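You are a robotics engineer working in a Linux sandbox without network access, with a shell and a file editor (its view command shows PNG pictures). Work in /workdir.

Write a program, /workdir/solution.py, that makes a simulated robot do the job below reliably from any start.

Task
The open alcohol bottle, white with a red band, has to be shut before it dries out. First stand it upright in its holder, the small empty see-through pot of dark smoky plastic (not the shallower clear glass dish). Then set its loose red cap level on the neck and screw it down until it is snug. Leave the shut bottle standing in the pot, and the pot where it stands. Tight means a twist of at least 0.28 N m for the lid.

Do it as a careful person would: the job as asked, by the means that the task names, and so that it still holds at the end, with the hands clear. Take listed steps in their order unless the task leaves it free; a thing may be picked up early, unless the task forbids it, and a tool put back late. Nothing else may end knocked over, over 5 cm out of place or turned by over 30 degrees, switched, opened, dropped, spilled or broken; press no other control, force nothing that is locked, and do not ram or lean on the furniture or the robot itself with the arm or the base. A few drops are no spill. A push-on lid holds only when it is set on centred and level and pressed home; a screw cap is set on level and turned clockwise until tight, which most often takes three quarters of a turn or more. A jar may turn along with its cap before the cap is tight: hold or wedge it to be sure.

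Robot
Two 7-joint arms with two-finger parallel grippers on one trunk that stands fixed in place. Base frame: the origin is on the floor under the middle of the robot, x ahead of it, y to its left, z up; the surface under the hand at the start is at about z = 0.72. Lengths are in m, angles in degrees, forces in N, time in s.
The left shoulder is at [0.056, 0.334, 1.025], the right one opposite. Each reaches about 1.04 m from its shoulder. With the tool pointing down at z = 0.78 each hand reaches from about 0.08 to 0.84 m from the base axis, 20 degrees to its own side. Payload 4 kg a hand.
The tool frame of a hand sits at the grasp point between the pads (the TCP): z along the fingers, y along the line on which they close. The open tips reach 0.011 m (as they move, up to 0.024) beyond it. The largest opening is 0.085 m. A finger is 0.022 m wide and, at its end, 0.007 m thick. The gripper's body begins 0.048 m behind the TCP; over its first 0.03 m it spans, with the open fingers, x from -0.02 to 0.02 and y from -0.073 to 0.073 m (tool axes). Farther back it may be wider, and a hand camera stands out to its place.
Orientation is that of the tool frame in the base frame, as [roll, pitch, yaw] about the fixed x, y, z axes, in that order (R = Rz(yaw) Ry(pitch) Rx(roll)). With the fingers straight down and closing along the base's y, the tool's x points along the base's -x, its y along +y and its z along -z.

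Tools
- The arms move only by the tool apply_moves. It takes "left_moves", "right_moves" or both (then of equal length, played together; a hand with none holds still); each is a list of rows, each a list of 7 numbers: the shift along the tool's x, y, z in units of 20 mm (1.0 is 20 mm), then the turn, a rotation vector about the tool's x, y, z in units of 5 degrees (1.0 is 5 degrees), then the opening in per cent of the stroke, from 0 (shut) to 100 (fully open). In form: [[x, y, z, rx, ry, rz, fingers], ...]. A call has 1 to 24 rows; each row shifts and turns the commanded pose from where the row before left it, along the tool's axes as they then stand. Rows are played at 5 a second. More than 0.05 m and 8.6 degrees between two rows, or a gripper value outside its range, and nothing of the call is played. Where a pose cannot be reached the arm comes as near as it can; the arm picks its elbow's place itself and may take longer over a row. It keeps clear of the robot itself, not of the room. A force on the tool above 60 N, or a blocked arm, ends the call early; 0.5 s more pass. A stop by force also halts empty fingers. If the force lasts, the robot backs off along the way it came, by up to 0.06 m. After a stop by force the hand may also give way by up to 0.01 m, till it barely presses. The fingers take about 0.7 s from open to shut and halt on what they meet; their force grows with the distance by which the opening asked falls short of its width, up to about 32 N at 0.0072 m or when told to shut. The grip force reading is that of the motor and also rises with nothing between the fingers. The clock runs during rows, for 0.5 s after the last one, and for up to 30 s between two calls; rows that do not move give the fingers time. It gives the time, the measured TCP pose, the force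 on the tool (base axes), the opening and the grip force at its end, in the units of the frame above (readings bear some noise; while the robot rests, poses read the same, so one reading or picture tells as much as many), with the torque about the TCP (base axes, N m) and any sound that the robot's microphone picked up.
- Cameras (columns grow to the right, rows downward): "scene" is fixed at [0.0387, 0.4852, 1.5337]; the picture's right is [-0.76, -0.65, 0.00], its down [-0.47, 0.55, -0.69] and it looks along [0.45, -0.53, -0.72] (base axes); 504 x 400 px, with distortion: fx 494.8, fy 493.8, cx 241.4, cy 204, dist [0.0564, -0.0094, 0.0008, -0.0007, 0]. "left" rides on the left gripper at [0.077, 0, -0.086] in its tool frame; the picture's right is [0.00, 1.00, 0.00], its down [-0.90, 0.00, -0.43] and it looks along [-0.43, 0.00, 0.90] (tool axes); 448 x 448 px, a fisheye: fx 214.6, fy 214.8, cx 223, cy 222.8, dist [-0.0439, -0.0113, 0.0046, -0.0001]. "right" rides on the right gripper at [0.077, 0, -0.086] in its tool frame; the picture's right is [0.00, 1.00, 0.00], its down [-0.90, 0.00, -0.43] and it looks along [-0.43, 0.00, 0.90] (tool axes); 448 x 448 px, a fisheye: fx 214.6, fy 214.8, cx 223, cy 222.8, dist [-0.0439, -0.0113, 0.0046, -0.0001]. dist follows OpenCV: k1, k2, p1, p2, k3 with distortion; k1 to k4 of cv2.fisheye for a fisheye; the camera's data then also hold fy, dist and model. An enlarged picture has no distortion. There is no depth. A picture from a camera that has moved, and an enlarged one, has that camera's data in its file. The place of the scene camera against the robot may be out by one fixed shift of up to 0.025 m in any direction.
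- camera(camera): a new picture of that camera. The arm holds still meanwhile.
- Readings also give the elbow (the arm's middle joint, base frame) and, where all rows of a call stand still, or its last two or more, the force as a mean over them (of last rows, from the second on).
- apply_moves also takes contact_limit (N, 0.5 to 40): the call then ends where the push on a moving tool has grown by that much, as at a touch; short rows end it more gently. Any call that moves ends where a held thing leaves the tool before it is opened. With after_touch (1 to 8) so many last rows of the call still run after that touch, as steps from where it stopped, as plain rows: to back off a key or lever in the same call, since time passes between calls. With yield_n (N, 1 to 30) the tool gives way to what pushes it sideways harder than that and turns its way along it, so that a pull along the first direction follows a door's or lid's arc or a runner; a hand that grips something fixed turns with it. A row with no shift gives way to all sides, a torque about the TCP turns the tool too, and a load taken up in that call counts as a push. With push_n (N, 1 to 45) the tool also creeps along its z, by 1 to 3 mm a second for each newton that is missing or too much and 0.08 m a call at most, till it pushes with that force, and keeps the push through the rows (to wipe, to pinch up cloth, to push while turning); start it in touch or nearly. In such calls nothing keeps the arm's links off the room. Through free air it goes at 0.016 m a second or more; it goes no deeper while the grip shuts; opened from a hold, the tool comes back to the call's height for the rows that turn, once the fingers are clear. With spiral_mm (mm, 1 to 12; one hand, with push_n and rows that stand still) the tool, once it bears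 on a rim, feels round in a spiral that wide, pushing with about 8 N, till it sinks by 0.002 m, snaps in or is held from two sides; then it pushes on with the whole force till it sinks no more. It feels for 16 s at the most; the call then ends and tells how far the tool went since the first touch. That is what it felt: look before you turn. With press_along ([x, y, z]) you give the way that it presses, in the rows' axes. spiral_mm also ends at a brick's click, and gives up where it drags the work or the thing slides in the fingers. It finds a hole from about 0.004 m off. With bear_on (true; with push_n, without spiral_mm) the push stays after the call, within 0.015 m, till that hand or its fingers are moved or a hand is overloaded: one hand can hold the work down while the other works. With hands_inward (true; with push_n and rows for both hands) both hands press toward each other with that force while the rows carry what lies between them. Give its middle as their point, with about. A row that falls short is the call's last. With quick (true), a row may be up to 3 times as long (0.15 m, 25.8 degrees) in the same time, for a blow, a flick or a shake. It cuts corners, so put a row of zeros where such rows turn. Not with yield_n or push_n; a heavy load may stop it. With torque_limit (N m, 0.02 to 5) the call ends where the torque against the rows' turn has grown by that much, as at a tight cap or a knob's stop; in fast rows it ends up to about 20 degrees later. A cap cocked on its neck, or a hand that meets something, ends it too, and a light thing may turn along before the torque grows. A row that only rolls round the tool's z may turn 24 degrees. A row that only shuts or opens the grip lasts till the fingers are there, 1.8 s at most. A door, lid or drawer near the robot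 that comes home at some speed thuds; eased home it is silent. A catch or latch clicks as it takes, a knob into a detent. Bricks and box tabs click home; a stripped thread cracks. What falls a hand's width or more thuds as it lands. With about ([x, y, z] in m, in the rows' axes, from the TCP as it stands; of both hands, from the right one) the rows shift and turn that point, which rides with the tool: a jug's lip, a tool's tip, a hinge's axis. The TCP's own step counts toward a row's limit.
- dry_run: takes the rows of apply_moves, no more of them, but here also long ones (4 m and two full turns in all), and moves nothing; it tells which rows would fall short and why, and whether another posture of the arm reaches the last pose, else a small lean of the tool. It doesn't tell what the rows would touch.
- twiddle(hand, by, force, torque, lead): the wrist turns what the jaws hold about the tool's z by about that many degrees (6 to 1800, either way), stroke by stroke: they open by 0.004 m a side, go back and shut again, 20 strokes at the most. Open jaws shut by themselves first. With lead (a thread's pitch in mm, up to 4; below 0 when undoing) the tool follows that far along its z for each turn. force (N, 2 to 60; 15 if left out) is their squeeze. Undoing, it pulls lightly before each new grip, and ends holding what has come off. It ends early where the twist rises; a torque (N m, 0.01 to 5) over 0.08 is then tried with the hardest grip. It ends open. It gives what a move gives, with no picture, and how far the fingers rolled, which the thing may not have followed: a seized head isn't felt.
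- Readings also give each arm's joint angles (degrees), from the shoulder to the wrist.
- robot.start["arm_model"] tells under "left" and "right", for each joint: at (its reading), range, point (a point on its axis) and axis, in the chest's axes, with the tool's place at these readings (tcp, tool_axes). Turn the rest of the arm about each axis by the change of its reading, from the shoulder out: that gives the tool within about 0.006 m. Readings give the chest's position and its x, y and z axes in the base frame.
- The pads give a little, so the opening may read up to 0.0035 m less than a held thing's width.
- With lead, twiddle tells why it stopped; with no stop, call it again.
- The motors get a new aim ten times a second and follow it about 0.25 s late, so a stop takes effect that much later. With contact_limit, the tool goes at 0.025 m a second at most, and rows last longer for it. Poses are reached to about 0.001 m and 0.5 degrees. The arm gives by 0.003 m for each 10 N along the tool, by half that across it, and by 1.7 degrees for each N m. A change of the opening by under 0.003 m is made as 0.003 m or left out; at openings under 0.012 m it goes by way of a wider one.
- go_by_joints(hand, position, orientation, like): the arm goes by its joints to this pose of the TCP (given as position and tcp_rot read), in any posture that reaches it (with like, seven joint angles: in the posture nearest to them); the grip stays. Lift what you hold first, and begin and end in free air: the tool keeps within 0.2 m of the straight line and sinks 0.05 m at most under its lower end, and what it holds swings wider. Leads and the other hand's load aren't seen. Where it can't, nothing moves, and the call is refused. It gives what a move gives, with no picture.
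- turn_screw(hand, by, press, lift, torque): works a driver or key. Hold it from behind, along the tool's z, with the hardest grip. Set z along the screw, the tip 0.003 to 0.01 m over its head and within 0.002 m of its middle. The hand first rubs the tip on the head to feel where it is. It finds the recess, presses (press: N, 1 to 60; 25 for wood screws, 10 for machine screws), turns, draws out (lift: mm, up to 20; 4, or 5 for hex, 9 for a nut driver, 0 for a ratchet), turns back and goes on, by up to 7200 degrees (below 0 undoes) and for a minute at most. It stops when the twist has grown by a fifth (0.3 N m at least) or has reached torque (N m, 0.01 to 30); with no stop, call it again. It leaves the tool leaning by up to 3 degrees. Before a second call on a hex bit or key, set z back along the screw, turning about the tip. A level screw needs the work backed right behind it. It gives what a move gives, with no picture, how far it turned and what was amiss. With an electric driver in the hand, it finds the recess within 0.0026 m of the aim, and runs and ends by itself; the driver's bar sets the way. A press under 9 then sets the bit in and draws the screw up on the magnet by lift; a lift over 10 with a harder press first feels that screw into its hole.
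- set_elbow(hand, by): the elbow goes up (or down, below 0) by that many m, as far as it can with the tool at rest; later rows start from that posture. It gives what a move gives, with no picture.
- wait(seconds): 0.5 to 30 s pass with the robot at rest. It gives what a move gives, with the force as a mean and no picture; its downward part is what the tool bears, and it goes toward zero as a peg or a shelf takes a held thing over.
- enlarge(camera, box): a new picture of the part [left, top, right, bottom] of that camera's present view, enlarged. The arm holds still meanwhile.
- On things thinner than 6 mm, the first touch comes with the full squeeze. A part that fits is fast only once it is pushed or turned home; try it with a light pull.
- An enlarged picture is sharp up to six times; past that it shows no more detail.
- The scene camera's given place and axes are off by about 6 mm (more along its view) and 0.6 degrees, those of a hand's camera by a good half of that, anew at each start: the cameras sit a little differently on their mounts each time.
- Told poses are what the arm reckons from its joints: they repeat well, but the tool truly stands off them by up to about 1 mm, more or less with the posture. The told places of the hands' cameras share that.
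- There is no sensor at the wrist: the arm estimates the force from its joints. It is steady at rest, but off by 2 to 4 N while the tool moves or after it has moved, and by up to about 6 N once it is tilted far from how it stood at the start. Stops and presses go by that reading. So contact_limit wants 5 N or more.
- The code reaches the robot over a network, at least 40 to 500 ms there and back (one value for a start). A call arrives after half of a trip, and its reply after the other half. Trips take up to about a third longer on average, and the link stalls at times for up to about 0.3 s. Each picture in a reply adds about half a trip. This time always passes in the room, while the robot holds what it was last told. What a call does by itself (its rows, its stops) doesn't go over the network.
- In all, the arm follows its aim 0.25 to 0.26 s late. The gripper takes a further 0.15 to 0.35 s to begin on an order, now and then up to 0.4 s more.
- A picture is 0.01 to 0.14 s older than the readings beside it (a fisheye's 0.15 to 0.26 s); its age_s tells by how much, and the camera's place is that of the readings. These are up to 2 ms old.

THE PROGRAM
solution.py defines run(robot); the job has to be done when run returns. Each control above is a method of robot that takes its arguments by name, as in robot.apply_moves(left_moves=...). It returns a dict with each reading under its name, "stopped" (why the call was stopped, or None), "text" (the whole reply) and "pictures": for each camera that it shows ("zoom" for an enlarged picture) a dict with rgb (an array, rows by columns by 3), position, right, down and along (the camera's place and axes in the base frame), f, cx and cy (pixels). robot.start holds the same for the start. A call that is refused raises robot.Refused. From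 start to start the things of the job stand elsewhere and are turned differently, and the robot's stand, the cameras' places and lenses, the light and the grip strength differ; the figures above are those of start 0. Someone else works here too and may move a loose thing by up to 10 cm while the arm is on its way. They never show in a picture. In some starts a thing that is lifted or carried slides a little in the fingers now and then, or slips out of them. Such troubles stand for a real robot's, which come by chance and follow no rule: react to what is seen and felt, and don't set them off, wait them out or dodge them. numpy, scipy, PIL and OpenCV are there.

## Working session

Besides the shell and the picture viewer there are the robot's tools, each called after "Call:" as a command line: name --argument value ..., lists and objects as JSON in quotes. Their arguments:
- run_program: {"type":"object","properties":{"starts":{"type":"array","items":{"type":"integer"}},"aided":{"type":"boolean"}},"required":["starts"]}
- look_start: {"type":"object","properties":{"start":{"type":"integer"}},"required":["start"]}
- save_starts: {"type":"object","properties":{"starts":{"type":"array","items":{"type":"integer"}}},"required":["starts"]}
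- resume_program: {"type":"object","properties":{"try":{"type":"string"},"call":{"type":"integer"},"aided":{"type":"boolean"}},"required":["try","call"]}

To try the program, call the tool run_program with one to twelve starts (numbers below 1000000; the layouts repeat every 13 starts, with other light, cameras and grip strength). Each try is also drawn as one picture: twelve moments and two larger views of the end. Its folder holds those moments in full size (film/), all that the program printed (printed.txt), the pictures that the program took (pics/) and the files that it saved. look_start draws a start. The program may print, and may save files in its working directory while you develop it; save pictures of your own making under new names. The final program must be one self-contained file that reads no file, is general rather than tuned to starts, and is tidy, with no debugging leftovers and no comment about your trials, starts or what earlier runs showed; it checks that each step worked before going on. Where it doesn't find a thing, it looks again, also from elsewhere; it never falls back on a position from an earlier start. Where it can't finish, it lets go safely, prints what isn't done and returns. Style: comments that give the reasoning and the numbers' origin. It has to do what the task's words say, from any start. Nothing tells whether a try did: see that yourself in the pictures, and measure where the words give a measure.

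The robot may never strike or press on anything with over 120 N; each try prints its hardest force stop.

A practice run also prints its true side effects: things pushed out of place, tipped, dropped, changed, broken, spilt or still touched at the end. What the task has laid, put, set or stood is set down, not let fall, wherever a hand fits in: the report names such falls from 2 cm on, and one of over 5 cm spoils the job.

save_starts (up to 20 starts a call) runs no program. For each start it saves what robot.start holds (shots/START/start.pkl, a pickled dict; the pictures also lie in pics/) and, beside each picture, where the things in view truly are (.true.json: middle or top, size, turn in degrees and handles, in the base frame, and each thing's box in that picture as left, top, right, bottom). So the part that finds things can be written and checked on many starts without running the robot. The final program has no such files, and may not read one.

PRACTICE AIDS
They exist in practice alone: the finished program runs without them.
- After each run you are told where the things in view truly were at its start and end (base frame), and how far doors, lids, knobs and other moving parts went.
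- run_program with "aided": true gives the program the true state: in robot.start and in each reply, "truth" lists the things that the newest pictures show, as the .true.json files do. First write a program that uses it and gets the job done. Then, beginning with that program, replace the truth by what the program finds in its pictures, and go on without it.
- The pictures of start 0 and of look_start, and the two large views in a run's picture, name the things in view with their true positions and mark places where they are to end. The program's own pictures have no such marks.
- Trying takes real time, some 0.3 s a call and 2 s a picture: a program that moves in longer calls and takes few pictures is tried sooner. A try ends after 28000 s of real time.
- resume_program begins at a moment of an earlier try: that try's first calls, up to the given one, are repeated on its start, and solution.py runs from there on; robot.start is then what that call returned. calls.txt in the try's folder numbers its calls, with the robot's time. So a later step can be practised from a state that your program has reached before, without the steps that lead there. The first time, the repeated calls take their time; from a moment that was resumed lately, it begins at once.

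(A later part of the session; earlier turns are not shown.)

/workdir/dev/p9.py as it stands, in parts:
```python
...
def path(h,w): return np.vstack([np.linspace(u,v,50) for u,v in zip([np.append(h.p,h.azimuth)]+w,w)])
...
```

Call:
run_program --starts '[130,131,132,133,134,135,136,137,138,139,140,141]'

```text
start 130: the program ran to its end; ended at 241 s after 192 calls; force stops 0; side effects: none; picture: runs/030_start130/film.png
truly, at the start (base frame, m): alcohol bottle middle [0.335, 0.121, 0.794], turned 101.0 degrees; dark jar top [0.463, 0.009, 0.724], turned -66.0 degrees; lid middle [0.484, -0.165, 0.863], turned -90.0 degrees; distilled water bottle middle [0.484, -0.165, 0.794], turned -90.0 degrees; yellow power board middle [0.636, 0.222, 0.753], turned 96.0 degrees; board scrubbing brush middle [0.552, 0.155, 0.728], turned 90.0 degrees; lid middle [0.42, -0.17, 0.728], turned 90.0 degrees; smoky plastic pot middle [0.463, 0.009, 0.745], turned -66.0 degrees; glass dish middle [0.582, -0.015, 0.737], turned 90.0 degrees; blue tape roll middle [0.714, 0.286, 0.735], turned 90.0 degrees; red parts tray middle [0.499, -0.295, 0.729], turned 90.0 degrees; dusting brush middle [0.809, 0.235, 0.793], turned -107.0 degrees; flux paste box middle [0.744, 0.151, 0.735], turned 138.0 degrees; pink knob middle [0.52, 0.55, 0.728], turned 90.0 degrees; disc thermostat middle [0.474, -0.405, 0.729], turned 90.0 degrees; open tin of tip tinner middle [0.625, 0.54, 0.726], turned 90.0 degrees
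truly, at the end (base frame, m): alcohol bottle middle [0.461, 0.007, 0.798], turned 101.0 degrees; lid middle [0.461, 0.007, 0.867], turned 179.0 degrees; lid middle [0.484, -0.165, 0.863], turned -90.0 degrees; distilled water bottle middle [0.484, -0.165, 0.794], turned -90.0 degrees; smoky plastic pot middle [0.462, 0.009, 0.745], turned -66.0 degrees; glass dish middle [0.582, -0.015, 0.737], turned 90.0 degrees; board scrubbing brush middle [0.552, 0.155, 0.728], turned 90.0 degrees; cement resistor middle [0.491, -0.532, 0.728], turned 90.0 degrees; grey AA cell middle [0.466, -0.468, 0.731], turned 90.0 degrees; brown ceramic fuse middle [0.518, -0.54, 0.727], turned 90.0 degrees; blue AA cell middle [0.494, -0.468, 0.731], turned 90.0 degrees; white ceramic fuse middle [0.538, -0.54, 0.727], turned 90.0 degrees; grey parts tray middle [0.499, -0.47, 0.729], turned 90.0 degrees; red parts tray middle [0.499, -0.295, 0.729], turned 90.0 degrees; nine volt battery middle [0.531, -0.468, 0.733], turned 90.0 degrees; scorched short fuse middle [0.608, 0.158, 0.728], turned 96.0 degrees
truly, parts that move: wire clip jaw turns from 0 (shut) to 26 (open) degrees: -0 at the start, -0 to -0 on the way, -0 at the end; sixth board button slides from 0 (shut) to 1 (open) mm: -0 at the start, -0 to -0 on the way, -0 at the end; temperature dial turns from -120 (shut) to 120 (open) degrees: -120 at the start, -120 to -120 on the way, -120 at the end
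The cap is tight, at a twist of about 0.55 N m.
Done: the shut bottle stands in its pot.

start 131: the program ran to its end; ended at 312 s after 189 calls; force stops 0; side effects: none; picture: runs/030_start131/film.png
truly, at the start (base frame, m): alcohol bottle middle [0.547, 0.075, 0.794], turned -26.0 degrees; dark jar top [0.397, 0.134, 0.724], turned -156.0 degrees; lid middle [0.568, -0.065, 0.863], turned -90.0 degrees; distilled water bottle middle [0.568, -0.065, 0.794], turned -90.0 degrees; red parts tray middle [0.583, -0.195, 0.729], turned 90.0 degrees; lid middle [0.47, -0.07, 0.728], turned 90.0 degrees; yellow power board middle [0.686, 0.322, 0.753], turned 97.0 degrees; disc thermostat middle [0.558, -0.305, 0.729], turned 90.0 degrees; board scrubbing brush middle [0.602, 0.255, 0.728], turned 90.0 degrees; blue spare relay middle [0.611, -0.305, 0.732], turned 90.0 degrees; grey AA cell middle [0.55, -0.368, 0.731], turned 90.0 degrees; blue AA cell middle [0.578, -0.368, 0.731], turned 90.0 degrees; grey parts tray middle [0.583, -0.37, 0.729], turned 90.0 degrees; nine volt battery middle [0.615, -0.368, 0.733], turned 90.0 degrees; smoky plastic pot middle [0.397, 0.134, 0.745], turned -156.0 degrees; blue tape roll middle [0.763, 0.386, 0.735], turned 90.0 degrees
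truly, at the end (base frame, m): alcohol bottle middle [0.396, 0.135, 0.798], turned -39.0 degrees; lid middle [0.396, 0.135, 0.867], turned 168.0 degrees; smoky plastic pot middle [0.397, 0.134, 0.745], turned -156.0 degrees; lid middle [0.568, -0.065, 0.863], turned -90.0 degrees; distilled water bottle middle [0.568, -0.065, 0.794], turned -90.0 degrees; glass dish middle [0.632, 0.085, 0.737], turned 90.0 degrees; board scrubbing brush middle [0.602, 0.255, 0.728], turned 90.0 degrees; rectifier diode middle [0.547, -0.432, 0.726], turned 90.0 degrees; cement resistor middle [0.575, -0.432, 0.728], turned 90.0 degrees; brown ceramic fuse middle [0.602, -0.44, 0.727], turned 90.0 degrees; grey AA cell middle [0.55, -0.368, 0.731], turned 90.0 degrees; white ceramic fuse middle [0.622, -0.44, 0.727], turned 90.0 degrees; blue AA cell middle [0.578, -0.368, 0.731], turned 90.0 degrees; red parts tray middle [0.583, -0.195, 0.729], turned 90.0 degrees; grey parts tray middle [0.583, -0.37, 0.729], turned 90.0 degrees
truly, parts that move: wire clip jaw turns from 0 (shut) to 26 (open) degrees: -0 at the start, -0 to -0 on the way, -0 at the end
The cap is tight, at a twist of about 0.67 N m.
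Done: the shut bottle stands in its pot.

start 132: the program ran to its end; ended at 259 s after 167 calls; force stops 0; side effects: none; picture: runs/030_start132/film.png
truly, at the start (base frame, m): alcohol bottle middle [0.475, -0.216, 0.794], turned -35.0 degrees; dark jar top [0.452, 0.279, 0.724], turned 126.0 degrees; grey AA cell middle [0.617, -0.418, 0.731], turned 90.0 degrees; disc thermostat middle [0.625, -0.355, 0.729], turned 90.0 degrees; lid middle [0.635, -0.115, 0.863], turned -90.0 degrees; blue AA cell middle [0.645, -0.418, 0.731], turned 90.0 degrees; new short pink fuse middle [0.65, -0.355, 0.727], turned 90.0 degrees; grey parts tray middle [0.65, -0.42, 0.729], turned 90.0 degrees; blue spare relay middle [0.678, -0.355, 0.732], turned 90.0 degrees; nine volt battery middle [0.682, -0.418, 0.733], turned 90.0 degrees; cement resistor middle [0.642, -0.482, 0.728], turned 90.0 degrees; red parts tray middle [0.65, -0.245, 0.729], turned 90.0 degrees; distilled water bottle middle [0.635, -0.115, 0.794], turned -90.0 degrees; smoky plastic pot middle [0.452, 0.279, 0.745], turned 126.0 degrees; glass dish middle [0.632, 0.085, 0.737], turned 90.0 degrees; lid middle [0.47, -0.07, 0.728], turned 90.0 degrees
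truly, at the end (base frame, m): alcohol bottle middle [0.452, 0.281, 0.798], turned -40.0 degrees; lid middle [0.452, 0.281, 0.867], turned 180.0 degrees; smoky plastic pot middle [0.452, 0.279, 0.745], turned 126.0 degrees; board scrubbing brush middle [0.602, 0.255, 0.728], turned 90.0 degrees; scorched short fuse middle [0.658, 0.258, 0.728], turned 97.0 degrees; glass dish middle [0.632, 0.085, 0.737], turned 90.0 degrees; yellow power board middle [0.686, 0.322, 0.753], turned 97.0 degrees; lid middle [0.635, -0.115, 0.863], turned -90.0 degrees; rectifier diode middle [0.614, -0.482, 0.726], turned 90.0 degrees; wire clip jaw middle [0.772, 0.135, 0.726], turned to -0.0 degrees (shut 0.0, open 26.0); green wire clip middle [0.772, 0.135, 0.723], turned 60.0 degrees; flux paste box middle [0.794, 0.251, 0.735], turned 138.0 degrees; distilled water bottle middle [0.635, -0.115, 0.794], turned -90.0 degrees; cement resistor middle [0.642, -0.482, 0.728], turned 90.0 degrees; grey AA cell middle [0.617, -0.418, 0.731], turned 90.0 degrees; blue tape roll middle [0.763, 0.386, 0.735], turned 90.0 degrees
truly, parts that move: wire clip jaw turns from 0 (shut) to 26 (open) degrees: -0 at the start, -0 to -0 on the way, -0 at the end; sixth board button slides from 0 (shut) to 1 (open) mm: -0 at the start, -0 to -0 on the way, -0 at the end
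The cap is tight, at a twist of about 0.37 N m.
Done: the shut bottle stands in its pot.

start 133: the program ran to its end; ended at 320 s after 223 calls; force stops 0; side effects: none; picture: runs/030_start133/film.png
truly, at the start (base frame, m): alcohol bottle middle [0.398, -0.043, 0.794], turned 168.0 degrees; dark jar top [0.439, 0.247, 0.724], turned -30.0 degrees; lid middle [0.524, -0.115, 0.863], turned -90.0 degrees; distilled water bottle middle [0.524, -0.115, 0.794], turned -90.0 degrees; smoky plastic pot middle [0.439, 0.247, 0.745], turned -30.0 degrees; board scrubbing brush middle [0.552, 0.205, 0.728], turned 90.0 degrees; scorched short fuse middle [0.608, 0.208, 0.728], turned 97.0 degrees; red parts tray middle [0.539, -0.245, 0.729], turned 90.0 degrees; yellow power board middle [0.636, 0.272, 0.753], turned 97.0 degrees; disc thermostat middle [0.514, -0.355, 0.729], turned 90.0 degrees; lid middle [0.42, -0.12, 0.728], turned 90.0 degrees; blue spare relay middle [0.567, -0.355, 0.732], turned 90.0 degrees; glass dish middle [0.582, 0.035, 0.737], turned 90.0 degrees; grey AA cell middle [0.506, -0.418, 0.731], turned 90.0 degrees; blue AA cell middle [0.534, -0.418, 0.731], turned 90.0 degrees; nine volt battery middle [0.571, -0.418, 0.733], turned 90.0 degrees
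truly, at the end (base frame, m): alcohol bottle middle [0.441, 0.246, 0.798], turned -160.0 degrees; lid middle [0.441, 0.246, 0.867], turned 159.0 degrees; smoky plastic pot middle [0.439, 0.247, 0.745], turned -30.0 degrees; board scrubbing brush middle [0.552, 0.205, 0.728], turned 90.0 degrees; scorched short fuse middle [0.608, 0.208, 0.728], turned 97.0 degrees; yellow power board middle [0.636, 0.272, 0.753], turned 97.0 degrees; glass dish middle [0.582, 0.035, 0.737], turned 90.0 degrees; lid middle [0.524, -0.115, 0.863], turned -90.0 degrees; rectifier diode middle [0.503, -0.482, 0.726], turned 90.0 degrees; flux paste box middle [0.744, 0.201, 0.735], turned 138.0 degrees; blue tape roll middle [0.713, 0.336, 0.735], turned 90.0 degrees; wire clip jaw middle [0.722, 0.085, 0.726], turned to -0.0 degrees (shut 0.0, open 26.0); distilled water bottle middle [0.524, -0.115, 0.794], turned -90.0 degrees; cement resistor middle [0.531, -0.482, 0.728], turned 90.0 degrees; green wire clip middle [0.722, 0.085, 0.723], turned 60.0 degrees; grey AA cell middle [0.506, -0.418, 0.731], turned 90.0 degrees
truly, parts that move: wire clip jaw turns from 0 (shut) to 26 (open) degrees: -0 at the start, -0 to -0 on the way, -0 at the end; sixth board button slides from 0 (shut) to 1 (open) mm: -0 at the start, -0 to -0 on the way, -0 at the end
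Setback: what the left hand held has slipped out of its grip.
The cap is tight, at a twist of about 0.80 N m.
Done: the shut bottle stands in its pot.

start 134: the program ran to its end; ended at 493 s after 338 calls; force stops 0; side effects: none; picture: runs/030_start134/film.png
truly, at the start (base frame, m): alcohol bottle middle [0.31, 0.02, 0.794], turned 39.0 degrees; dark jar top [0.433, 0.148, 0.724], turned 40.0 degrees; lid middle [0.524, -0.165, 0.863], turned -90.0 degrees; smoky plastic pot middle [0.433, 0.148, 0.745], turned 40.0 degrees; yellow power board middle [0.636, 0.222, 0.753], turned 96.0 degrees; board scrubbing brush middle [0.552, 0.155, 0.728], turned 90.0 degrees; distilled water bottle middle [0.524, -0.165, 0.794], turned -90.0 degrees; lid middle [0.42, -0.17, 0.728], turned 90.0 degrees; blue tape roll middle [0.714, 0.286, 0.735], turned 90.0 degrees; glass dish middle [0.582, -0.015, 0.737], turned 90.0 degrees; flux paste box middle [0.744, 0.151, 0.735], turned 138.0 degrees; dusting brush middle [0.809, 0.235, 0.793], turned -107.0 degrees; red parts tray middle [0.539, -0.295, 0.729], turned 90.0 degrees; black board housing middle [0.852, 0.245, 0.771], turned 48.0 degrees; pink knob middle [0.52, 0.55, 0.728], turned 90.0 degrees; disc thermostat middle [0.514, -0.405, 0.729], turned 90.0 degrees
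truly, at the end (base frame, m): alcohol bottle middle [0.434, 0.148, 0.798], turned 55.0 degrees; lid middle [0.434, 0.148, 0.867], turned -113.0 degrees; smoky plastic pot middle [0.433, 0.148, 0.745], turned 40.0 degrees; board scrubbing brush middle [0.552, 0.155, 0.728], turned 90.0 degrees; scorched short fuse middle [0.608, 0.158, 0.728], turned 96.0 degrees; lid middle [0.524, -0.165, 0.863], turned -90.0 degrees; glass dish middle [0.582, -0.015, 0.737], turned 90.0 degrees; cement resistor middle [0.531, -0.532, 0.728], turned 90.0 degrees; grey AA cell middle [0.506, -0.468, 0.731], turned 90.0 degrees; yellow power board middle [0.636, 0.222, 0.753], turned 96.0 degrees; blue AA cell middle [0.534, -0.468, 0.731], turned 90.0 degrees; brown ceramic fuse middle [0.558, -0.54, 0.727], turned 90.0 degrees; grey parts tray middle [0.539, -0.47, 0.729], turned 90.0 degrees; white ceramic fuse middle [0.578, -0.54, 0.727], turned 90.0 degrees; distilled water bottle middle [0.524, -0.165, 0.794], turned -90.0 degrees; disc thermostat middle [0.514, -0.405, 0.729], turned 90.0 degrees
truly, parts that move: wire clip jaw turns from 0 (shut) to 26 (open) degrees: -0 at the start, -0 to -0 on the way, -0 at the end; temperature dial turns from -120 (shut) to 120 (open) degrees: -120 at the start, -120 to -120 on the way, -120 at the end; soldering station switch turns from -11 (shut) to 11 (open) degrees: -11 at the start, -11 to -11 on the way, -11 at the end
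Setback: what the left hand held has slipped out of its grip.
Setback: what the left hand held has slipped out of its grip.
The cap is tight, at a twist of about 0.64 N m.
Done: the shut bottle stands in its pot.

start 135: the program ran to its end; ended at 468 s after 312 calls; force stops 0; side effects: none; picture: runs/030_start135/film.png
truly, at the start (base frame, m): alcohol bottle middle [0.383, -0.092, 0.794], turned -144.0 degrees; dark jar top [0.476, 0.381, 0.724], turned 80.0 degrees; lid middle [0.598, -0.115, 0.863], turned -90.0 degrees; distilled water bottle middle [0.598, -0.115, 0.794], turned -90.0 degrees; lid middle [0.47, -0.12, 0.728], turned 90.0 degrees; red parts tray middle [0.613, -0.245, 0.729], turned 90.0 degrees; disc thermostat middle [0.588, -0.355, 0.729], turned 90.0 degrees; blue spare relay middle [0.641, -0.355, 0.732], turned 90.0 degrees; grey AA cell middle [0.58, -0.418, 0.731], turned 90.0 degrees; blue AA cell middle [0.608, -0.418, 0.731], turned 90.0 degrees; grey parts tray middle [0.613, -0.42, 0.729], turned 90.0 degrees; nine volt battery middle [0.645, -0.418, 0.733], turned 90.0 degrees; cement resistor middle [0.605, -0.482, 0.728], turned 90.0 degrees; smoky plastic pot middle [0.476, 0.381, 0.745], turned 80.0 degrees; glass dish middle [0.632, 0.035, 0.737], turned 90.0 degrees; board scrubbing brush middle [0.602, 0.205, 0.728], turned 90.0 degrees
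truly, at the end (base frame, m): alcohol bottle middle [0.475, 0.382, 0.798], turned -71.0 degrees; lid middle [0.475, 0.382, 0.867], turned 90.0 degrees; smoky plastic pot middle [0.476, 0.381, 0.745], turned 79.0 degrees; yellow power board middle [0.686, 0.272, 0.753], turned 97.0 degrees; pink knob middle [0.57, 0.6, 0.728], turned 90.0 degrees; board scrubbing brush middle [0.602, 0.205, 0.728], turned 90.0 degrees; scorched short fuse middle [0.658, 0.208, 0.728], turned 97.0 degrees; blue tape roll middle [0.763, 0.336, 0.735], turned 90.0 degrees; open tin of tip tinner middle [0.675, 0.59, 0.726], turned 90.0 degrees; pink knob middle [0.57, 0.64, 0.728], turned 90.0 degrees; cellulose tip sponge middle [0.76, 0.545, 0.731]; steel sponge dish middle [0.76, 0.545, 0.728], turned 90.0 degrees; soldering iron middle [0.722, 0.655, 0.765], turned -180.0 degrees; dusting brush middle [0.859, 0.285, 0.793], turned -107.0 degrees; rectifier diode middle [0.577, -0.482, 0.726], turned 90.0 degrees; iron stand middle [0.715, 0.655, 0.752], turned 90.0 degrees
truly, parts that move: wire clip jaw turns from 0 (shut) to 26 (open) degrees: -0 at the start, -0 to -0 on the way, -0 at the end; temperature dial turns from -120 (shut) to 120 (open) degrees: -120 at the start, -120 to -120 on the way, -120 at the end; soldering station switch turns from -11 (shut) to 11 (open) degrees: -11 at the start, -11 to -11 on the way, -11 at the end
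Setback: what the left hand held has slipped out of its grip.
Setback: what the left hand held has slipped out of its grip.
Setback: what the left hand held has slipped out of its grip.
The cap is tight, at a twist of about 0.44 N m.
Done: the shut bottle stands in its pot.

start 136: the program ran to its end; ended at 215 s after 173 calls; force stops 0; side effects: none; picture: runs/030_start136/film.png
truly, at the start (base frame, m): alcohol bottle middle [0.326, 0.116, 0.794], turned -99.0 degrees; dark jar top [0.458, 0.198, 0.724], turned 21.0 degrees; lid middle [0.528, -0.115, 0.863], turned -90.0 degrees; distilled water bottle middle [0.528, -0.115, 0.794], turned -90.0 degrees; yellow power board middle [0.636, 0.272, 0.753], turned 97.0 degrees; smoky plastic pot middle [0.458, 0.198, 0.745], turned 21.0 degrees; lid middle [0.42, -0.12, 0.728], turned 90.0 degrees; board scrubbing brush middle [0.552, 0.205, 0.728], turned 90.0 degrees; blue tape roll middle [0.713, 0.336, 0.735], turned 90.0 degrees; dusting brush middle [0.809, 0.285, 0.793], turned -107.0 degrees; glass dish middle [0.582, 0.035, 0.737], turned 90.0 degrees; red parts tray middle [0.543, -0.245, 0.729], turned 90.0 degrees; pink knob middle [0.52, 0.6, 0.728], turned 90.0 degrees; flux paste box middle [0.744, 0.201, 0.735], turned 138.0 degrees; open tin of tip tinner middle [0.625, 0.59, 0.726], turned 90.0 degrees; cellulose tip sponge middle [0.71, 0.545, 0.731]
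truly, at the end (base frame, m): alcohol bottle middle [0.459, 0.199, 0.798], turned -80.0 degrees; lid middle [0.459, 0.199, 0.867], turned -178.0 degrees; smoky plastic pot middle [0.458, 0.198, 0.745], turned 21.0 degrees; board scrubbing brush middle [0.552, 0.205, 0.728], turned 90.0 degrees; lid middle [0.528, -0.115, 0.863], turned -90.0 degrees; glass dish middle [0.582, 0.035, 0.737], turned 90.0 degrees; distilled water bottle middle [0.528, -0.115, 0.794], turned -90.0 degrees; yellow power board middle [0.636, 0.272, 0.753], turned 97.0 degrees; cement resistor middle [0.535, -0.482, 0.728], turned 90.0 degrees; grey AA cell middle [0.51, -0.418, 0.731], turned 90.0 degrees; wire clip jaw middle [0.722, 0.085, 0.726], turned to -0.0 degrees (shut 0.0, open 26.0); brown ceramic fuse middle [0.562, -0.49, 0.727], turned 90.0 degrees; green wire clip middle [0.722, 0.085, 0.723], turned 60.0 degrees; blue AA cell middle [0.538, -0.418, 0.731], turned 90.0 degrees; white ceramic fuse middle [0.582, -0.49, 0.727], turned 90.0 degrees; flux paste box middle [0.744, 0.201, 0.735], turned 138.0 degrees
truly, parts that move: wire clip jaw turns from 0 (shut) to 26 (open) degrees: -0 at the start, -0 to -0 on the way, -0 at the end; sixth board button slides from 0 (shut) to 1 (open) mm: -0 at the start, -0 to -0 on the way, -0 at the end
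The cap is tight, at a twist of about 0.51 N m.
Done: the shut bottle stands in its pot.

start 137: the program ran to its end; ended at 281 s after 200 calls; force stops 0; side effects: none; picture: runs/030_start137/film.png
truly, at the start (base frame, m): alcohol bottle middle [0.527, 0.043, 0.794], turned 154.0 degrees; dark jar top [0.532, 0.334, 0.724], turned -37.0 degrees; lid middle [0.635, -0.021, 0.863], turned -90.0 degrees; lid middle [0.47, -0.07, 0.728], turned 90.0 degrees; distilled water bottle middle [0.635, -0.021, 0.794], turned -90.0 degrees; smoky plastic pot middle [0.532, 0.334, 0.745], turned -37.0 degrees; red parts tray middle [0.65, -0.151, 0.729], turned 90.0 degrees; glass dish middle [0.632, 0.085, 0.737], turned 90.0 degrees; board scrubbing brush middle [0.602, 0.255, 0.728], turned 90.0 degrees; disc thermostat middle [0.625, -0.261, 0.729], turned 90.0 degrees; yellow power board middle [0.686, 0.322, 0.753], turned 97.0 degrees; scorched short fuse middle [0.658, 0.258, 0.728], turned 97.0 degrees; blue spare relay middle [0.678, -0.261, 0.732], turned 90.0 degrees; grey AA cell middle [0.617, -0.324, 0.731], turned 90.0 degrees; blue AA cell middle [0.645, -0.324, 0.731], turned 90.0 degrees
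truly, at the end (base frame, m): alcohol bottle middle [0.533, 0.335, 0.798], turned 170.0 degrees; lid middle [0.533, 0.335, 0.867], turned 170.0 degrees; smoky plastic pot middle [0.533, 0.334, 0.745], turned -38.0 degrees; board scrubbing brush middle [0.602, 0.255, 0.728], turned 90.0 degrees; scorched short fuse middle [0.658, 0.258, 0.728], turned 97.0 degrees; yellow power board middle [0.686, 0.322, 0.753], turned 97.0 degrees; glass dish middle [0.632, 0.085, 0.737], turned 90.0 degrees; lid middle [0.635, -0.021, 0.863], turned -90.0 degrees; blue tape roll middle [0.763, 0.386, 0.735], turned 90.0 degrees; flux paste box middle [0.794, 0.251, 0.735], turned 138.0 degrees; distilled water bottle middle [0.635, -0.021, 0.794], turned -90.0 degrees; wire clip jaw middle [0.772, 0.135, 0.726], turned to -0.0 degrees (shut 0.0, open 26.0); green wire clip middle [0.772, 0.135, 0.723], turned 60.0 degrees; dusting brush middle [0.859, 0.335, 0.793], turned -107.0 degrees; potting crumb middle [0.874, 0.231, 0.722], turned -120.0 degrees; black board housing middle [0.902, 0.345, 0.771], turned 48.0 degrees
truly, parts that move: wire clip jaw turns from 0 (shut) to 26 (open) degrees: -0 at the start, -0 to -0 on the way, -0 at the end
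The cap is tight, at a twist of about 0.75 N m.
Done: the shut bottle stands in its pot.

start 138: the program ran to its end; ended at 293 s after 231 calls; force stops 0; side effects: none; picture: runs/030_start138/film.png
truly, at the start (base frame, m): alcohol bottle middle [0.425, 0.073, 0.794], turned -160.0 degrees; dark jar top [0.321, 0.132, 0.724], turned 53.0 degrees; lid middle [0.471, -0.065, 0.863], turned -90.0 degrees; distilled water bottle middle [0.471, -0.065, 0.794], turned -90.0 degrees; yellow power board middle [0.586, 0.322, 0.753], turned 97.0 degrees; lid middle [0.37, -0.07, 0.728], turned 90.0 degrees; board scrubbing brush middle [0.502, 0.255, 0.728], turned 90.0 degrees; red parts tray middle [0.486, -0.195, 0.729], turned 90.0 degrees; blue tape roll middle [0.663, 0.386, 0.735], turned 90.0 degrees; dusting brush middle [0.759, 0.335, 0.793], turned -107.0 degrees; flux paste box middle [0.694, 0.251, 0.735], turned 138.0 degrees; glass dish middle [0.532, 0.085, 0.737], turned 90.0 degrees; disc thermostat middle [0.461, -0.305, 0.729], turned 90.0 degrees; blue spare relay middle [0.514, -0.305, 0.732], turned 90.0 degrees; smoky plastic pot middle [0.321, 0.132, 0.745], turned 53.0 degrees; black board housing middle [0.802, 0.345, 0.771], turned 48.0 degrees
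truly, at the end (base frame, m): alcohol bottle middle [0.319, 0.135, 0.798], turned -176.0 degrees; lid middle [0.319, 0.135, 0.867], turned 167.0 degrees; smoky plastic pot middle [0.321, 0.133, 0.745], turned 53.0 degrees; lid middle [0.471, -0.065, 0.863], turned -90.0 degrees; distilled water bottle middle [0.471, -0.065, 0.794], turned -90.0 degrees; glass dish middle [0.532, 0.085, 0.737], turned 90.0 degrees; rectifier diode middle [0.45, -0.432, 0.726], turned 90.0 degrees; cement resistor middle [0.478, -0.432, 0.728], turned 90.0 degrees; board scrubbing brush middle [0.502, 0.255, 0.728], turned 90.0 degrees; brown ceramic fuse middle [0.505, -0.44, 0.727], turned 90.0 degrees; white ceramic fuse middle [0.525, -0.44, 0.727], turned 90.0 degrees; grey AA cell middle [0.453, -0.368, 0.731], turned 90.0 degrees; blue AA cell middle [0.481, -0.368, 0.731], turned 90.0 degrees; grey parts tray middle [0.486, -0.37, 0.729], turned 90.0 degrees; nine volt battery middle [0.518, -0.368, 0.733], turned 90.0 degrees; disc thermostat middle [0.461, -0.305, 0.729], turned 90.0 degrees
truly, parts that move: wire clip jaw turns from 0 (shut) to 26 (open) degrees: -0 at the start, -0 to -0 on the way, -0 at the end
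The cap is tight, at a twist of about 0.92 N m.
Done: the shut bottle stands in its pot.

start 139: the program ran to its end; ended at 249 s after 174 calls; force stops 0; side effects: none; picture: runs/030_start139/film.png
truly, at the start (base frame, m): alcohol bottle middle [0.495, -0.045, 0.794], turned 155.0 degrees; dark jar top [0.426, 0.246, 0.724], turned -68.0 degrees; lid middle [0.585, -0.065, 0.863], turned -90.0 degrees; distilled water bottle middle [0.585, -0.065, 0.794], turned -90.0 degrees; smoky plastic pot middle [0.426, 0.246, 0.745], turned -68.0 degrees; disc thermostat middle [0.575, -0.305, 0.729], turned 90.0 degrees; lid middle [0.42, -0.12, 0.728], turned 90.0 degrees; red parts tray middle [0.6, -0.195, 0.729], turned 90.0 degrees; new short pink fuse middle [0.6, -0.305, 0.727], turned 90.0 degrees; grey AA cell middle [0.567, -0.368, 0.731], turned 90.0 degrees; blue spare relay middle [0.628, -0.305, 0.732], turned 90.0 degrees; blue AA cell middle [0.595, -0.368, 0.731], turned 90.0 degrees; grey parts tray middle [0.6, -0.37, 0.729], turned 90.0 degrees; nine volt battery middle [0.632, -0.368, 0.733], turned 90.0 degrees; board scrubbing brush middle [0.552, 0.205, 0.728], turned 90.0 degrees; rectifier diode middle [0.564, -0.432, 0.726], turned 90.0 degrees
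truly, at the end (base frame, m): alcohol bottle middle [0.427, 0.247, 0.798], turned -154.0 degrees; lid middle [0.427, 0.247, 0.867], turned 169.0 degrees; smoky plastic pot middle [0.427, 0.246, 0.745], turned -68.0 degrees; board scrubbing brush middle [0.552, 0.205, 0.728], turned 90.0 degrees; lid middle [0.585, -0.065, 0.863], turned -90.0 degrees; glass dish middle [0.582, 0.035, 0.737], turned 90.0 degrees; yellow power board middle [0.636, 0.272, 0.753], turned 97.0 degrees; distilled water bottle middle [0.585, -0.065, 0.794], turned -90.0 degrees; rectifier diode middle [0.564, -0.432, 0.726], turned 90.0 degrees; flux paste box middle [0.744, 0.201, 0.735], turned 138.0 degrees; wire clip jaw middle [0.722, 0.085, 0.726], turned to -0.0 degrees (shut 0.0, open 26.0); green wire clip middle [0.722, 0.085, 0.723], turned 60.0 degrees; blue tape roll middle [0.713, 0.336, 0.735], turned 90.0 degrees; cement resistor middle [0.592, -0.432, 0.728], turned 90.0 degrees; grey AA cell middle [0.567, -0.368, 0.731], turned 90.0 degrees; brown ceramic fuse middle [0.619, -0.44, 0.727], turned 90.0 degrees
truly, parts that move: wire clip jaw turns from 0 (shut) to 26 (open) degrees: -0 at the start, -0 to -0 on the way, -0 at the end; temperature dial turns from -120 (shut) to 120 (open) degrees: -120 at the start, -120 to -120 on the way, -120 at the end
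The cap is tight, at a twist of about 0.42 N m.
Done: the shut bottle stands in its pot.

start 140: the program ran to its end; ended at 343 s after 267 calls; force stops 0; side effects: none; picture: runs/030_start140/film.png
truly, at the start (base frame, m): alcohol bottle middle [0.441, 0.131, 0.794], turned -131.0 degrees; dark jar top [0.412, 0.433, 0.724], turned -28.0 degrees; lid middle [0.549, -0.065, 0.863], turned -90.0 degrees; smoky plastic pot middle [0.412, 0.433, 0.745], turned -28.0 degrees; distilled water bottle middle [0.549, -0.065, 0.794], turned -90.0 degrees; lid middle [0.47, -0.07, 0.728], turned 90.0 degrees; yellow power board middle [0.686, 0.322, 0.753], turned 97.0 degrees; board scrubbing brush middle [0.602, 0.255, 0.728], turned 90.0 degrees; scorched short fuse middle [0.658, 0.258, 0.728], turned 97.0 degrees; blue tape roll middle [0.763, 0.386, 0.735], turned 90.0 degrees; pink knob middle [0.57, 0.65, 0.728], turned 90.0 degrees; red parts tray middle [0.564, -0.195, 0.729], turned 90.0 degrees; glass dish middle [0.632, 0.085, 0.737], turned 90.0 degrees; open tin of tip tinner middle [0.675, 0.64, 0.726], turned 90.0 degrees; pink knob middle [0.57, 0.69, 0.728], turned 90.0 degrees; flux paste box middle [0.794, 0.251, 0.735], turned 138.0 degrees
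truly, at the end (base frame, m): alcohol bottle middle [0.408, 0.434, 0.798], turned -130.0 degrees; lid middle [0.408, 0.434, 0.867], turned -140.0 degrees; smoky plastic pot middle [0.411, 0.434, 0.745], turned -29.0 degrees; yellow power board middle [0.686, 0.322, 0.753], turned 97.0 degrees; board scrubbing brush middle [0.602, 0.255, 0.728], turned 90.0 degrees; scorched short fuse middle [0.658, 0.258, 0.728], turned 97.0 degrees; pink knob middle [0.57, 0.65, 0.728], turned 90.0 degrees; blue tape roll middle [0.763, 0.386, 0.735], turned 90.0 degrees; rectifier diode middle [0.528, -0.432, 0.726], turned 90.0 degrees; pink knob middle [0.57, 0.69, 0.728], turned 90.0 degrees; cement resistor middle [0.556, -0.432, 0.728], turned 90.0 degrees; open tin of tip tinner middle [0.675, 0.64, 0.726], turned 90.0 degrees; brown ceramic fuse middle [0.583, -0.44, 0.727], turned 90.0 degrees; grey AA cell middle [0.531, -0.368, 0.731], turned 90.0 degrees; white ceramic fuse middle [0.603, -0.44, 0.727], turned 90.0 degrees; blue AA cell middle [0.559, -0.368, 0.731], turned 90.0 degrees
truly, parts that move: wire clip jaw turns from 0 (shut) to 26 (open) degrees: -0 at the start, -0 to -0 on the way, -0 at the end; temperature dial turns from -120 (shut) to 120 (open) degrees: -120 at the start, -120 to -120 on the way, -120 at the end
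Setback: what the left hand held has slipped out of its grip.
The cap is tight, at a twist of about 0.41 N m.
Done: the shut bottle stands in its pot.

start 141: the program ran to its end; ended at 1635 s after 1064 calls; force stops 0; side effects: none; picture: runs/030_start141/film.png
truly, at the start (base frame, m): alcohol bottle middle [0.587, 0.005, 0.794], turned -170.0 degrees; dark jar top [0.408, 0.079, 0.724], turned 167.0 degrees; lid middle [0.635, -0.094, 0.863], turned -90.0 degrees; distilled water bottle middle [0.635, -0.094, 0.794], turned -90.0 degrees; lid middle [0.47, -0.07, 0.728], turned 90.0 degrees; red parts tray middle [0.65, -0.224, 0.729], turned 90.0 degrees; disc thermostat middle [0.625, -0.334, 0.729], turned 90.0 degrees; new short pink fuse middle [0.65, -0.334, 0.727], turned 90.0 degrees; blue spare relay middle [0.677, -0.334, 0.732], turned 90.0 degrees; smoky plastic pot middle [0.408, 0.079, 0.745], turned 167.0 degrees; grey AA cell middle [0.617, -0.397, 0.731], turned 90.0 degrees; blue AA cell middle [0.645, -0.397, 0.731], turned 90.0 degrees; grey parts tray middle [0.65, -0.399, 0.729], turned 90.0 degrees; nine volt battery middle [0.682, -0.397, 0.733], turned 90.0 degrees; glass dish middle [0.632, 0.085, 0.737], turned 90.0 degrees; board scrubbing brush middle [0.602, 0.255, 0.728], turned 90.0 degrees
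truly, at the end (base frame, m): alcohol bottle middle [0.409, 0.08, 0.798], turned -177.0 degrees; rectifier diode middle [0.614, -0.461, 0.726], turned 90.0 degrees; cement resistor middle [0.642, -0.461, 0.728], turned 90.0 degrees; grey AA cell middle [0.617, -0.397, 0.731], turned 90.0 degrees
truly, parts that move: range dial turns from 0 (shut) to 150 (open) degrees: -0 at the start, -0 to -0 on the way, -0 at the end; wire clip jaw turns from 0 (shut) to 26 (open) degrees: -0 at the start, -0 to -0 on the way, -0 at the end
Setback: the right camera could not be calibrated.
Setback: the right camera could not be calibrated.
Setback: the right camera could not be calibrated.
Setback: the right camera could not be calibrated.
Setback: the fingers met something on their way down to the bottle.
Setback: the right camera could not be calibrated.
Setback: the right camera could not be calibrated.
Setback: the fingers met something on their way down to the bottle.
Setback: the right camera could not be calibrated.
Setback: the right camera could not be calibrated.
Setback: the right camera could not be calibrated.
Setback: the right camera could not be calibrated.
Not done: screwing the cap tight.
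```

View /workdir/runs/030_start141/film.png

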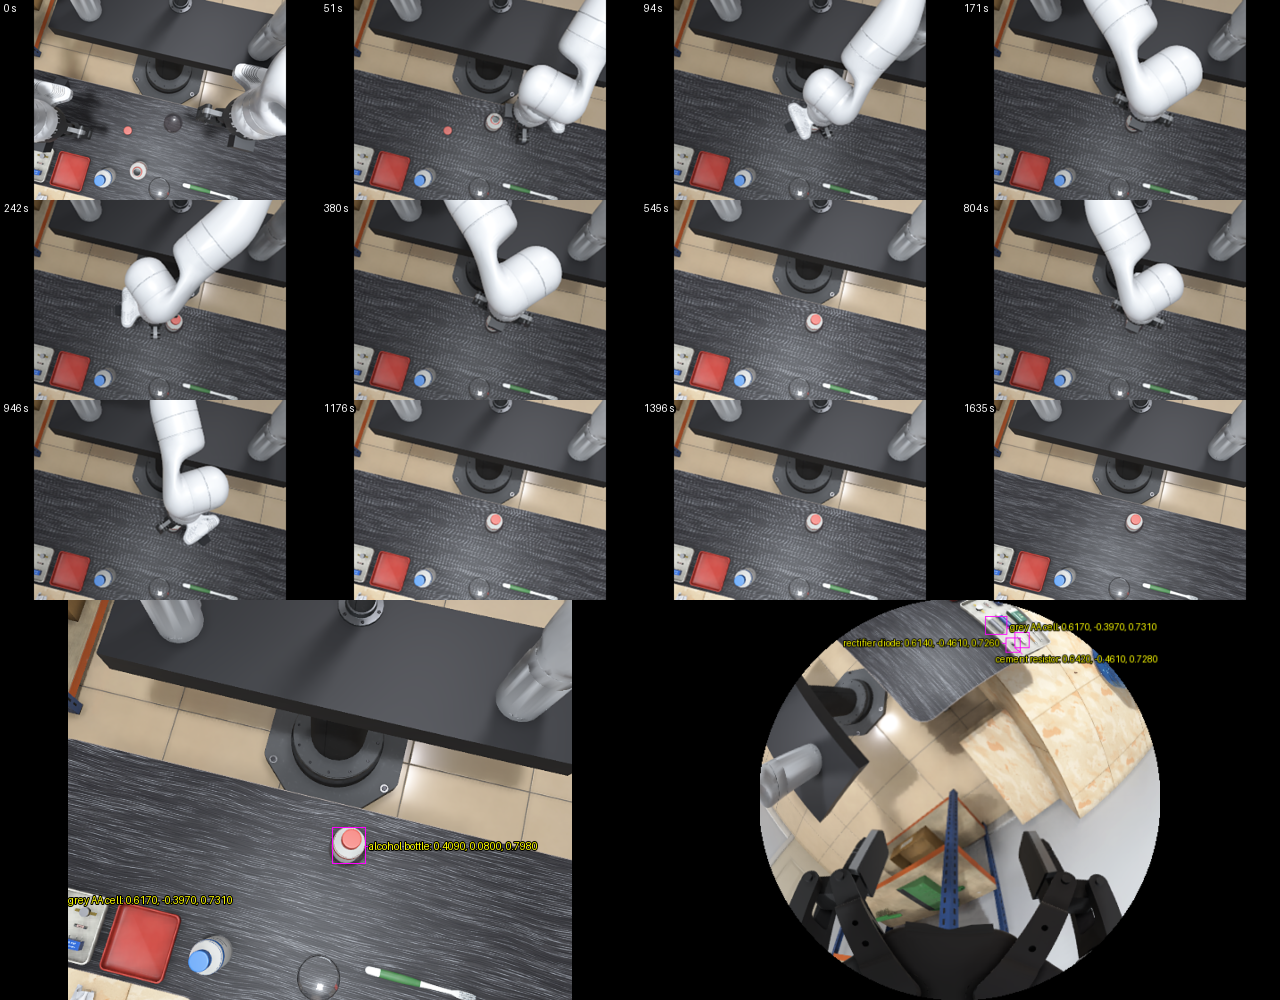

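```bash
cd /workdir && ls runs/030_start141 && ls runs/030_start141/pics | wc -l && cut -c1-170 runs/030_start141/calls.txt | sed -n 1,215p
```

```text
calls.txt
film
film.png
pics
printed.txt
solution.py
1270
1 0.1 s camera
2 0.3 s enlarge
3 0.6 s enlarge
4 1.1 s enlarge
5 4.7 s go_by_joints
6 7.3 s go_by_joints
7 8.7 s apply_moves
8 9.5 s apply_moves
9 9.6 s camera
10 9.8 s enlarge
11 14.1 s apply_moves
12 14.2 s camera
13 14.4 s enlarge
14 18.6 s apply_moves
15 18.8 s camera
16 19.0 s enlarge
17 20.5 s apply_moves
18 22.9 s go_by_joints
19 24.4 s apply_moves
20 25.1 s apply_moves
21 25.2 s camera
22 25.5 s enlarge
23 25.7 s enlarge
24 25.9 s enlarge
25 30.8 s apply_moves
26 32.7 s apply_moves
27 35.1 s apply_moves
28 35.2 s camera
29 35.3 s enlarge
30 38.8 s apply_moves
31 38.9 s camera
32 39.1 s enlarge
33 39.2 s camera
34 39.5 s enlarge
35 42.3 s apply_moves
36 42.5 s camera
37 42.6 s enlarge
38 46.3 s apply_moves
39 47.7 s apply_moves
40 49.3 s apply_moves
41 50.5 s apply_moves
42 50.6 s camera
43 50.8 s enlarge
44 50.9 s enlarge
45 51.1 s camera
46 51.3 s enlarge
47 53.0 s apply_moves
48 54.4 s apply_moves
49 61.4 s go_by_joints
50 62.8 s apply_moves
51 63.6 s apply_moves
52 63.7 s camera
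53 64.0 s enlarge
54 64.2 s enlarge
55 66.1 s apply_moves
56 66.2 s camera
57 66.4 s enlarge
58 69.7 s apply_moves
59 71.0 s apply_moves
60 71.1 s camera
61 71.3 s enlarge
62 72.6 s apply_moves
63 74.2 s apply_moves
64 76.2 s apply_moves
65 78.1 s apply_moves
66 78.2 s camera
67 78.4 s enlarge
68 79.5 s wait
69 79.7 s camera
70 79.8 s enlarge
71 80.0 s enlarge
72 81.4 s apply_moves
73 82.5 s wait
74 82.7 s camera
75 82.8 s enlarge
76 83.0 s enlarge
77 83.8 s apply_moves
78 84.9 s wait
79 85.0 s camera
80 85.2 s enlarge
81 85.4 s enlarge
82 86.2 s apply_moves
83 87.4 s wait
84 87.5 s camera
85 87.6 s enlarge
86 87.8 s enlarge
87 88.6 s apply_moves
88 89.7 s wait
89 89.8 s camera
90 90.0 s enlarge
91 90.2 s enlarge
92 91.0 s apply_moves
93 93.8 s apply_moves
94 95.0 s apply_moves
95 96.0 s apply_moves
96 97.4 s apply_moves
97 102.2 s go_by_joints
98 107.5 s go_by_joints
99 109.2 s apply_moves
100 110.0 s apply_moves
101 110.1 s camera
102 110.3 s enlarge
103 114.6 s apply_moves
104 114.7 s camera
105 114.9 s enlarge
106 115.1 s enlarge
107 115.3 s enlarge
108 115.4 s camera
109 115.7 s camera
110 115.9 s enlarge
111 116.1 s enlarge
112 116.2 s enlarge
113 117.7 s apply_moves
114 123.7 s go_by_joints
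115 126.6 s go_by_joints
116 126.7 s camera
117 126.9 s enlarge
118 129.9 s go_by_joints
119 135.1 s go_by_joints
120 136.6 s apply_moves
121 137.3 s apply_moves
122 137.5 s camera
123 137.7 s enlarge
124 141.9 s apply_moves
125 142.0 s camera
126 142.2 s enlarge
127 146.5 s apply_moves
128 146.6 s camera
129 146.8 s enlarge
130 147.0 s enlarge
131 147.1 s camera
132 147.4 s camera
133 147.6 s enlarge
134 147.7 s enlarge
135 149.2 s apply_moves
136 158.9 s go_by_joints
137 161.8 s go_by_joints
138 161.9 s camera
139 162.2 s enlarge
140 165.2 s go_by_joints
141 170.6 s go_by_joints
142 172.0 s apply_moves
143 172.8 s apply_moves
144 172.9 s camera
145 173.1 s enlarge
146 177.3 s apply_moves
147 177.4 s camera
148 177.7 s enlarge
149 181.9 s apply_moves
150 182.0 s camera
151 182.3 s enlarge
152 182.4 s enlarge
153 182.6 s enlarge
154 182.8 s camera
155 183.0 s camera
156 183.2 s enlarge
157 183.4 s enlarge
158 184.8 s apply_moves
159 194.6 s go_by_joints
160 197.5 s go_by_joints
161 197.6 s camera
162 197.8 s enlarge
163 200.8 s go_by_joints
164 206.1 s go_by_joints
165 207.5 s apply_moves
166 208.3 s apply_moves
167 208.4 s camera
168 208.6 s enlarge
169 212.8 s apply_moves
170 212.9 s camera
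171 213.2 s enlarge
172 217.4 s apply_moves
173 217.6 s camera
174 217.8 s enlarge
175 218.0 s enlarge
176 218.1 s camera
177 218.4 s camera
178 218.8 s enlarge
179 219.0 s enlarge
180 220.4 s apply_moves
181 230.2 s go_by_joints
182 233.1 s go_by_joints
183 233.4 s camera
184 233.6 s enlarge
185 236.6 s go_by_joints
186 241.0 s go_by_joints
187 242.3 s apply_moves
188 242.4 s camera
189 242.7 s enlarge
190 242.8 s enlarge
191 244.3 s apply_moves
192 248.9 s go_by_joints
193 254.1 s go_by_joints
194 255.5 s apply_moves
195 256.3 s apply_moves
196 256.4 s camera
197 256.6 s enlarge
198 260.9 s apply_moves
199 261.0 s camera
200 261.2 s enlarge
201 261.4 s enlarge
202 261.5 s enlarge
203 261.8 s camera
204 262.0 s camera
205 262.2 s enlarge
206 262.4 s enlarge
207 262.6 s enlarge
208 264.0 s apply_moves
209 270.0 s go_by_joints
210 273.4 s go_by_joints
211 273.5 s camera
212 273.7 s enlarge
213 277.0 s go_by_joints
214 282.3 s go_by_joints
215 283.7 s apply_moves
```

```bash
cd /workdir && ls runs/030_start141/pics | sed -n 1,140p | tr '\n' ' '; echo; cat runs/030_start141/pics/$(ls runs/030_start141/pics | grep json | sed -n 50p); ls dev; ls runs | tr '\n' ' '
```

```text
000_left.json 000_left.png 000_right.json 000_right.png 000_scene.json 000_scene.png 001_left.json 001_left.png 002_zoom.json 002_zoom.png 003_zoom.json 003_zoom.png 004_zoom.json 004_zoom.png 010_left.json 010_left.png 011_zoom.json 011_zoom.png 014_left.json 014_left.png 015_zoom.json 015_zoom.png 017_left.json 017_left.png 018_zoom.json 018_zoom.png 024_left.json 024_left.png 025_zoom.json 025_zoom.png 026_zoom.json 026_zoom.png 028_zoom.json 028_zoom.png 033_left.json 033_left.png 034_zoom.json 034_zoom.png 037_left.json 037_left.png 038_zoom.json 038_zoom.png 039_left.json 039_left.png 040_zoom.json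 040_zoom.png 042_left.json 042_left.png 043_zoom.json 043_zoom.png 049_left.json 049_left.png 050_zoom.json 050_zoom.png 051_zoom.json 051_zoom.png 052_left.json 052_left.png 053_zoom.json 053_zoom.png 061_left.json 061_left.png 062_zoom.json 062_zoom.png 063_zoom.json 063_zoom.png 065_left.json 065_left.png 066_zoom.json 066_zoom.png 070_left.json 070_left.png 071_zoom.json 071_zoom.png 077_left.json 077_left.png 078_zoom.json 078_zoom.png 080_left.json 080_left.png 081_zoom.json 081_zoom.png 082_zoom.json 082_zoom.png 086_left.json 086_left.png 087_zoom.json 087_zoom.png 088_zoom.json 088_zoom.png 091_left.json 091_left.png 092_zoom.json 092_zoom.png 093_zoom.json 093_zoom.png 097_left.json 097_left.png 098_zoom.json 098_zoom.png 099_zoom.json 099_zoom.png 1000_zoom.json 1000_zoom.png 1003_right.json 1003_right.png 1004_zoom.json 1004_zoom.png 1008_right.json 1008_right.png 1009_zoom.json 1009_zoom.png 1012_right.json 1012_right.png 1013_zoom.json 1013_zoom.png 1014_zoom.json 1014_zoom.png 1015_zoom.json 1015_zoom.png 1016_left.json 1016_left.png 1017_right.json 1017_right.png 1018_zoom.json 1018_zoom.png 1019_zoom.json 1019_zoom.png 1020_zoom.json 1020_zoom.png 1024_left.json 1024_left.png 1025_zoom.json 1025_zoom.png 1028_right.json 1028_right.png 1029_zoom.json 1029_zoom.png 102_left.json 102_left.png 
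{"position": [0.4526, 0.021, 0.99], "right": [-0.7844, -0.6203, 0.0031], "down": [-0.561, 0.7115, 0.4233], "along": [-0.2648, 0.3304, -0.9059], "f": 1200.0, "cx": 235.4, "cy": 211.0, "age_s": 0.234}a1.py
base0.py
build.sh
data.py
e1.py
e2.py
e3.py
e4.py
e5.py
e_a.py
e_b.py
ed.py
fake.py
kin.py
kshow.py
lg.sh
main.py
mont.py
moved.py
ov.py
p1.py
p10.py
p2.py
p3.py
p4.py
p5.py
p6.py
p7.py
p8.py
p9.py
part1.py
part2.py
part3.py
part3_v1.txt
q1.py
q2.py
q3.py
q4.py
q5.py
q6.py
q7.py
q8.py
q9.py
seat.py
see.py
slide.py
summ.py
t.py
thr.py
wrap.py
015_start3 015_start5 018_start3 018_start5 019_start3 020_start0 020_start1 020_start10 020_start2 020_start4 020_start6 021_start0 021_start10 021_start11 021_start5 021_start8 022_start11 022_start20 022_start22 022_start25 022_start26 022_start29 023_start5 024_start30 024_start31 024_start32 024_start33 024_start34 024_start35 024_start36 024_start37 024_start38 024_start39 024_start40 024_start41 025_start40 026_start42 026_start44 026_start48 026_start49 026_start50 027_start5 028_start10 028_start12 028_start32 028_start38 028_start40 028_start5 029_start26 029_start30 029_start34 029_start37 029_start40 030_start130 030_start131 030_start132 030_start133 030_start134 030_start135 030_start136 030_start137 030_start138 030_start139 030_start140 030_start141 
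```

```bash
cd /workdir && python3 - <<'EOF'
import glob,os,cv2,numpy as np
fs=sorted(glob.glob('runs/030_start141/pics/*.png'),key=lambda f:int(os.path.basename(f).split('_')[0]))
fs=[f for f in fs if 105<int(os.path.basename(f).split('_')[0])<165]
print([os.path.basename(f) for f in fs])
ims=[]
for f in fs[:24]:
    im=cv2.resize(cv2.imread(f),(300,300)); cv2.putText(im,os.path.basename(f),(3,14),0,0.5,(0,255,255),1); ims.append(im)
while len(ims)%6: ims.append(ims[0]*0)
cv2.imwrite('/tmp/m.png',np.vstack([np.hstack(ims[i:i+6]) for i in range(0,len(ims),6)]))
EOF
```

```text
['117_right.png', '118_zoom.png', '120_right.png', '121_zoom.png', '123_zoom.png', '124_zoom.png', '125_left.png', '126_right.png', '127_zoom.png', '128_zoom.png', '129_zoom.png', '134_left.png', '135_zoom.png', '141_right.png', '142_zoom.png', '144_right.png', '145_zoom.png', '148_right.png', '149_zoom.png', '150_zoom.png', '151_left.png', '152_right.png', '153_zoom.png', '154_zoom.png', '159_left.png', '160_zoom.png']
```

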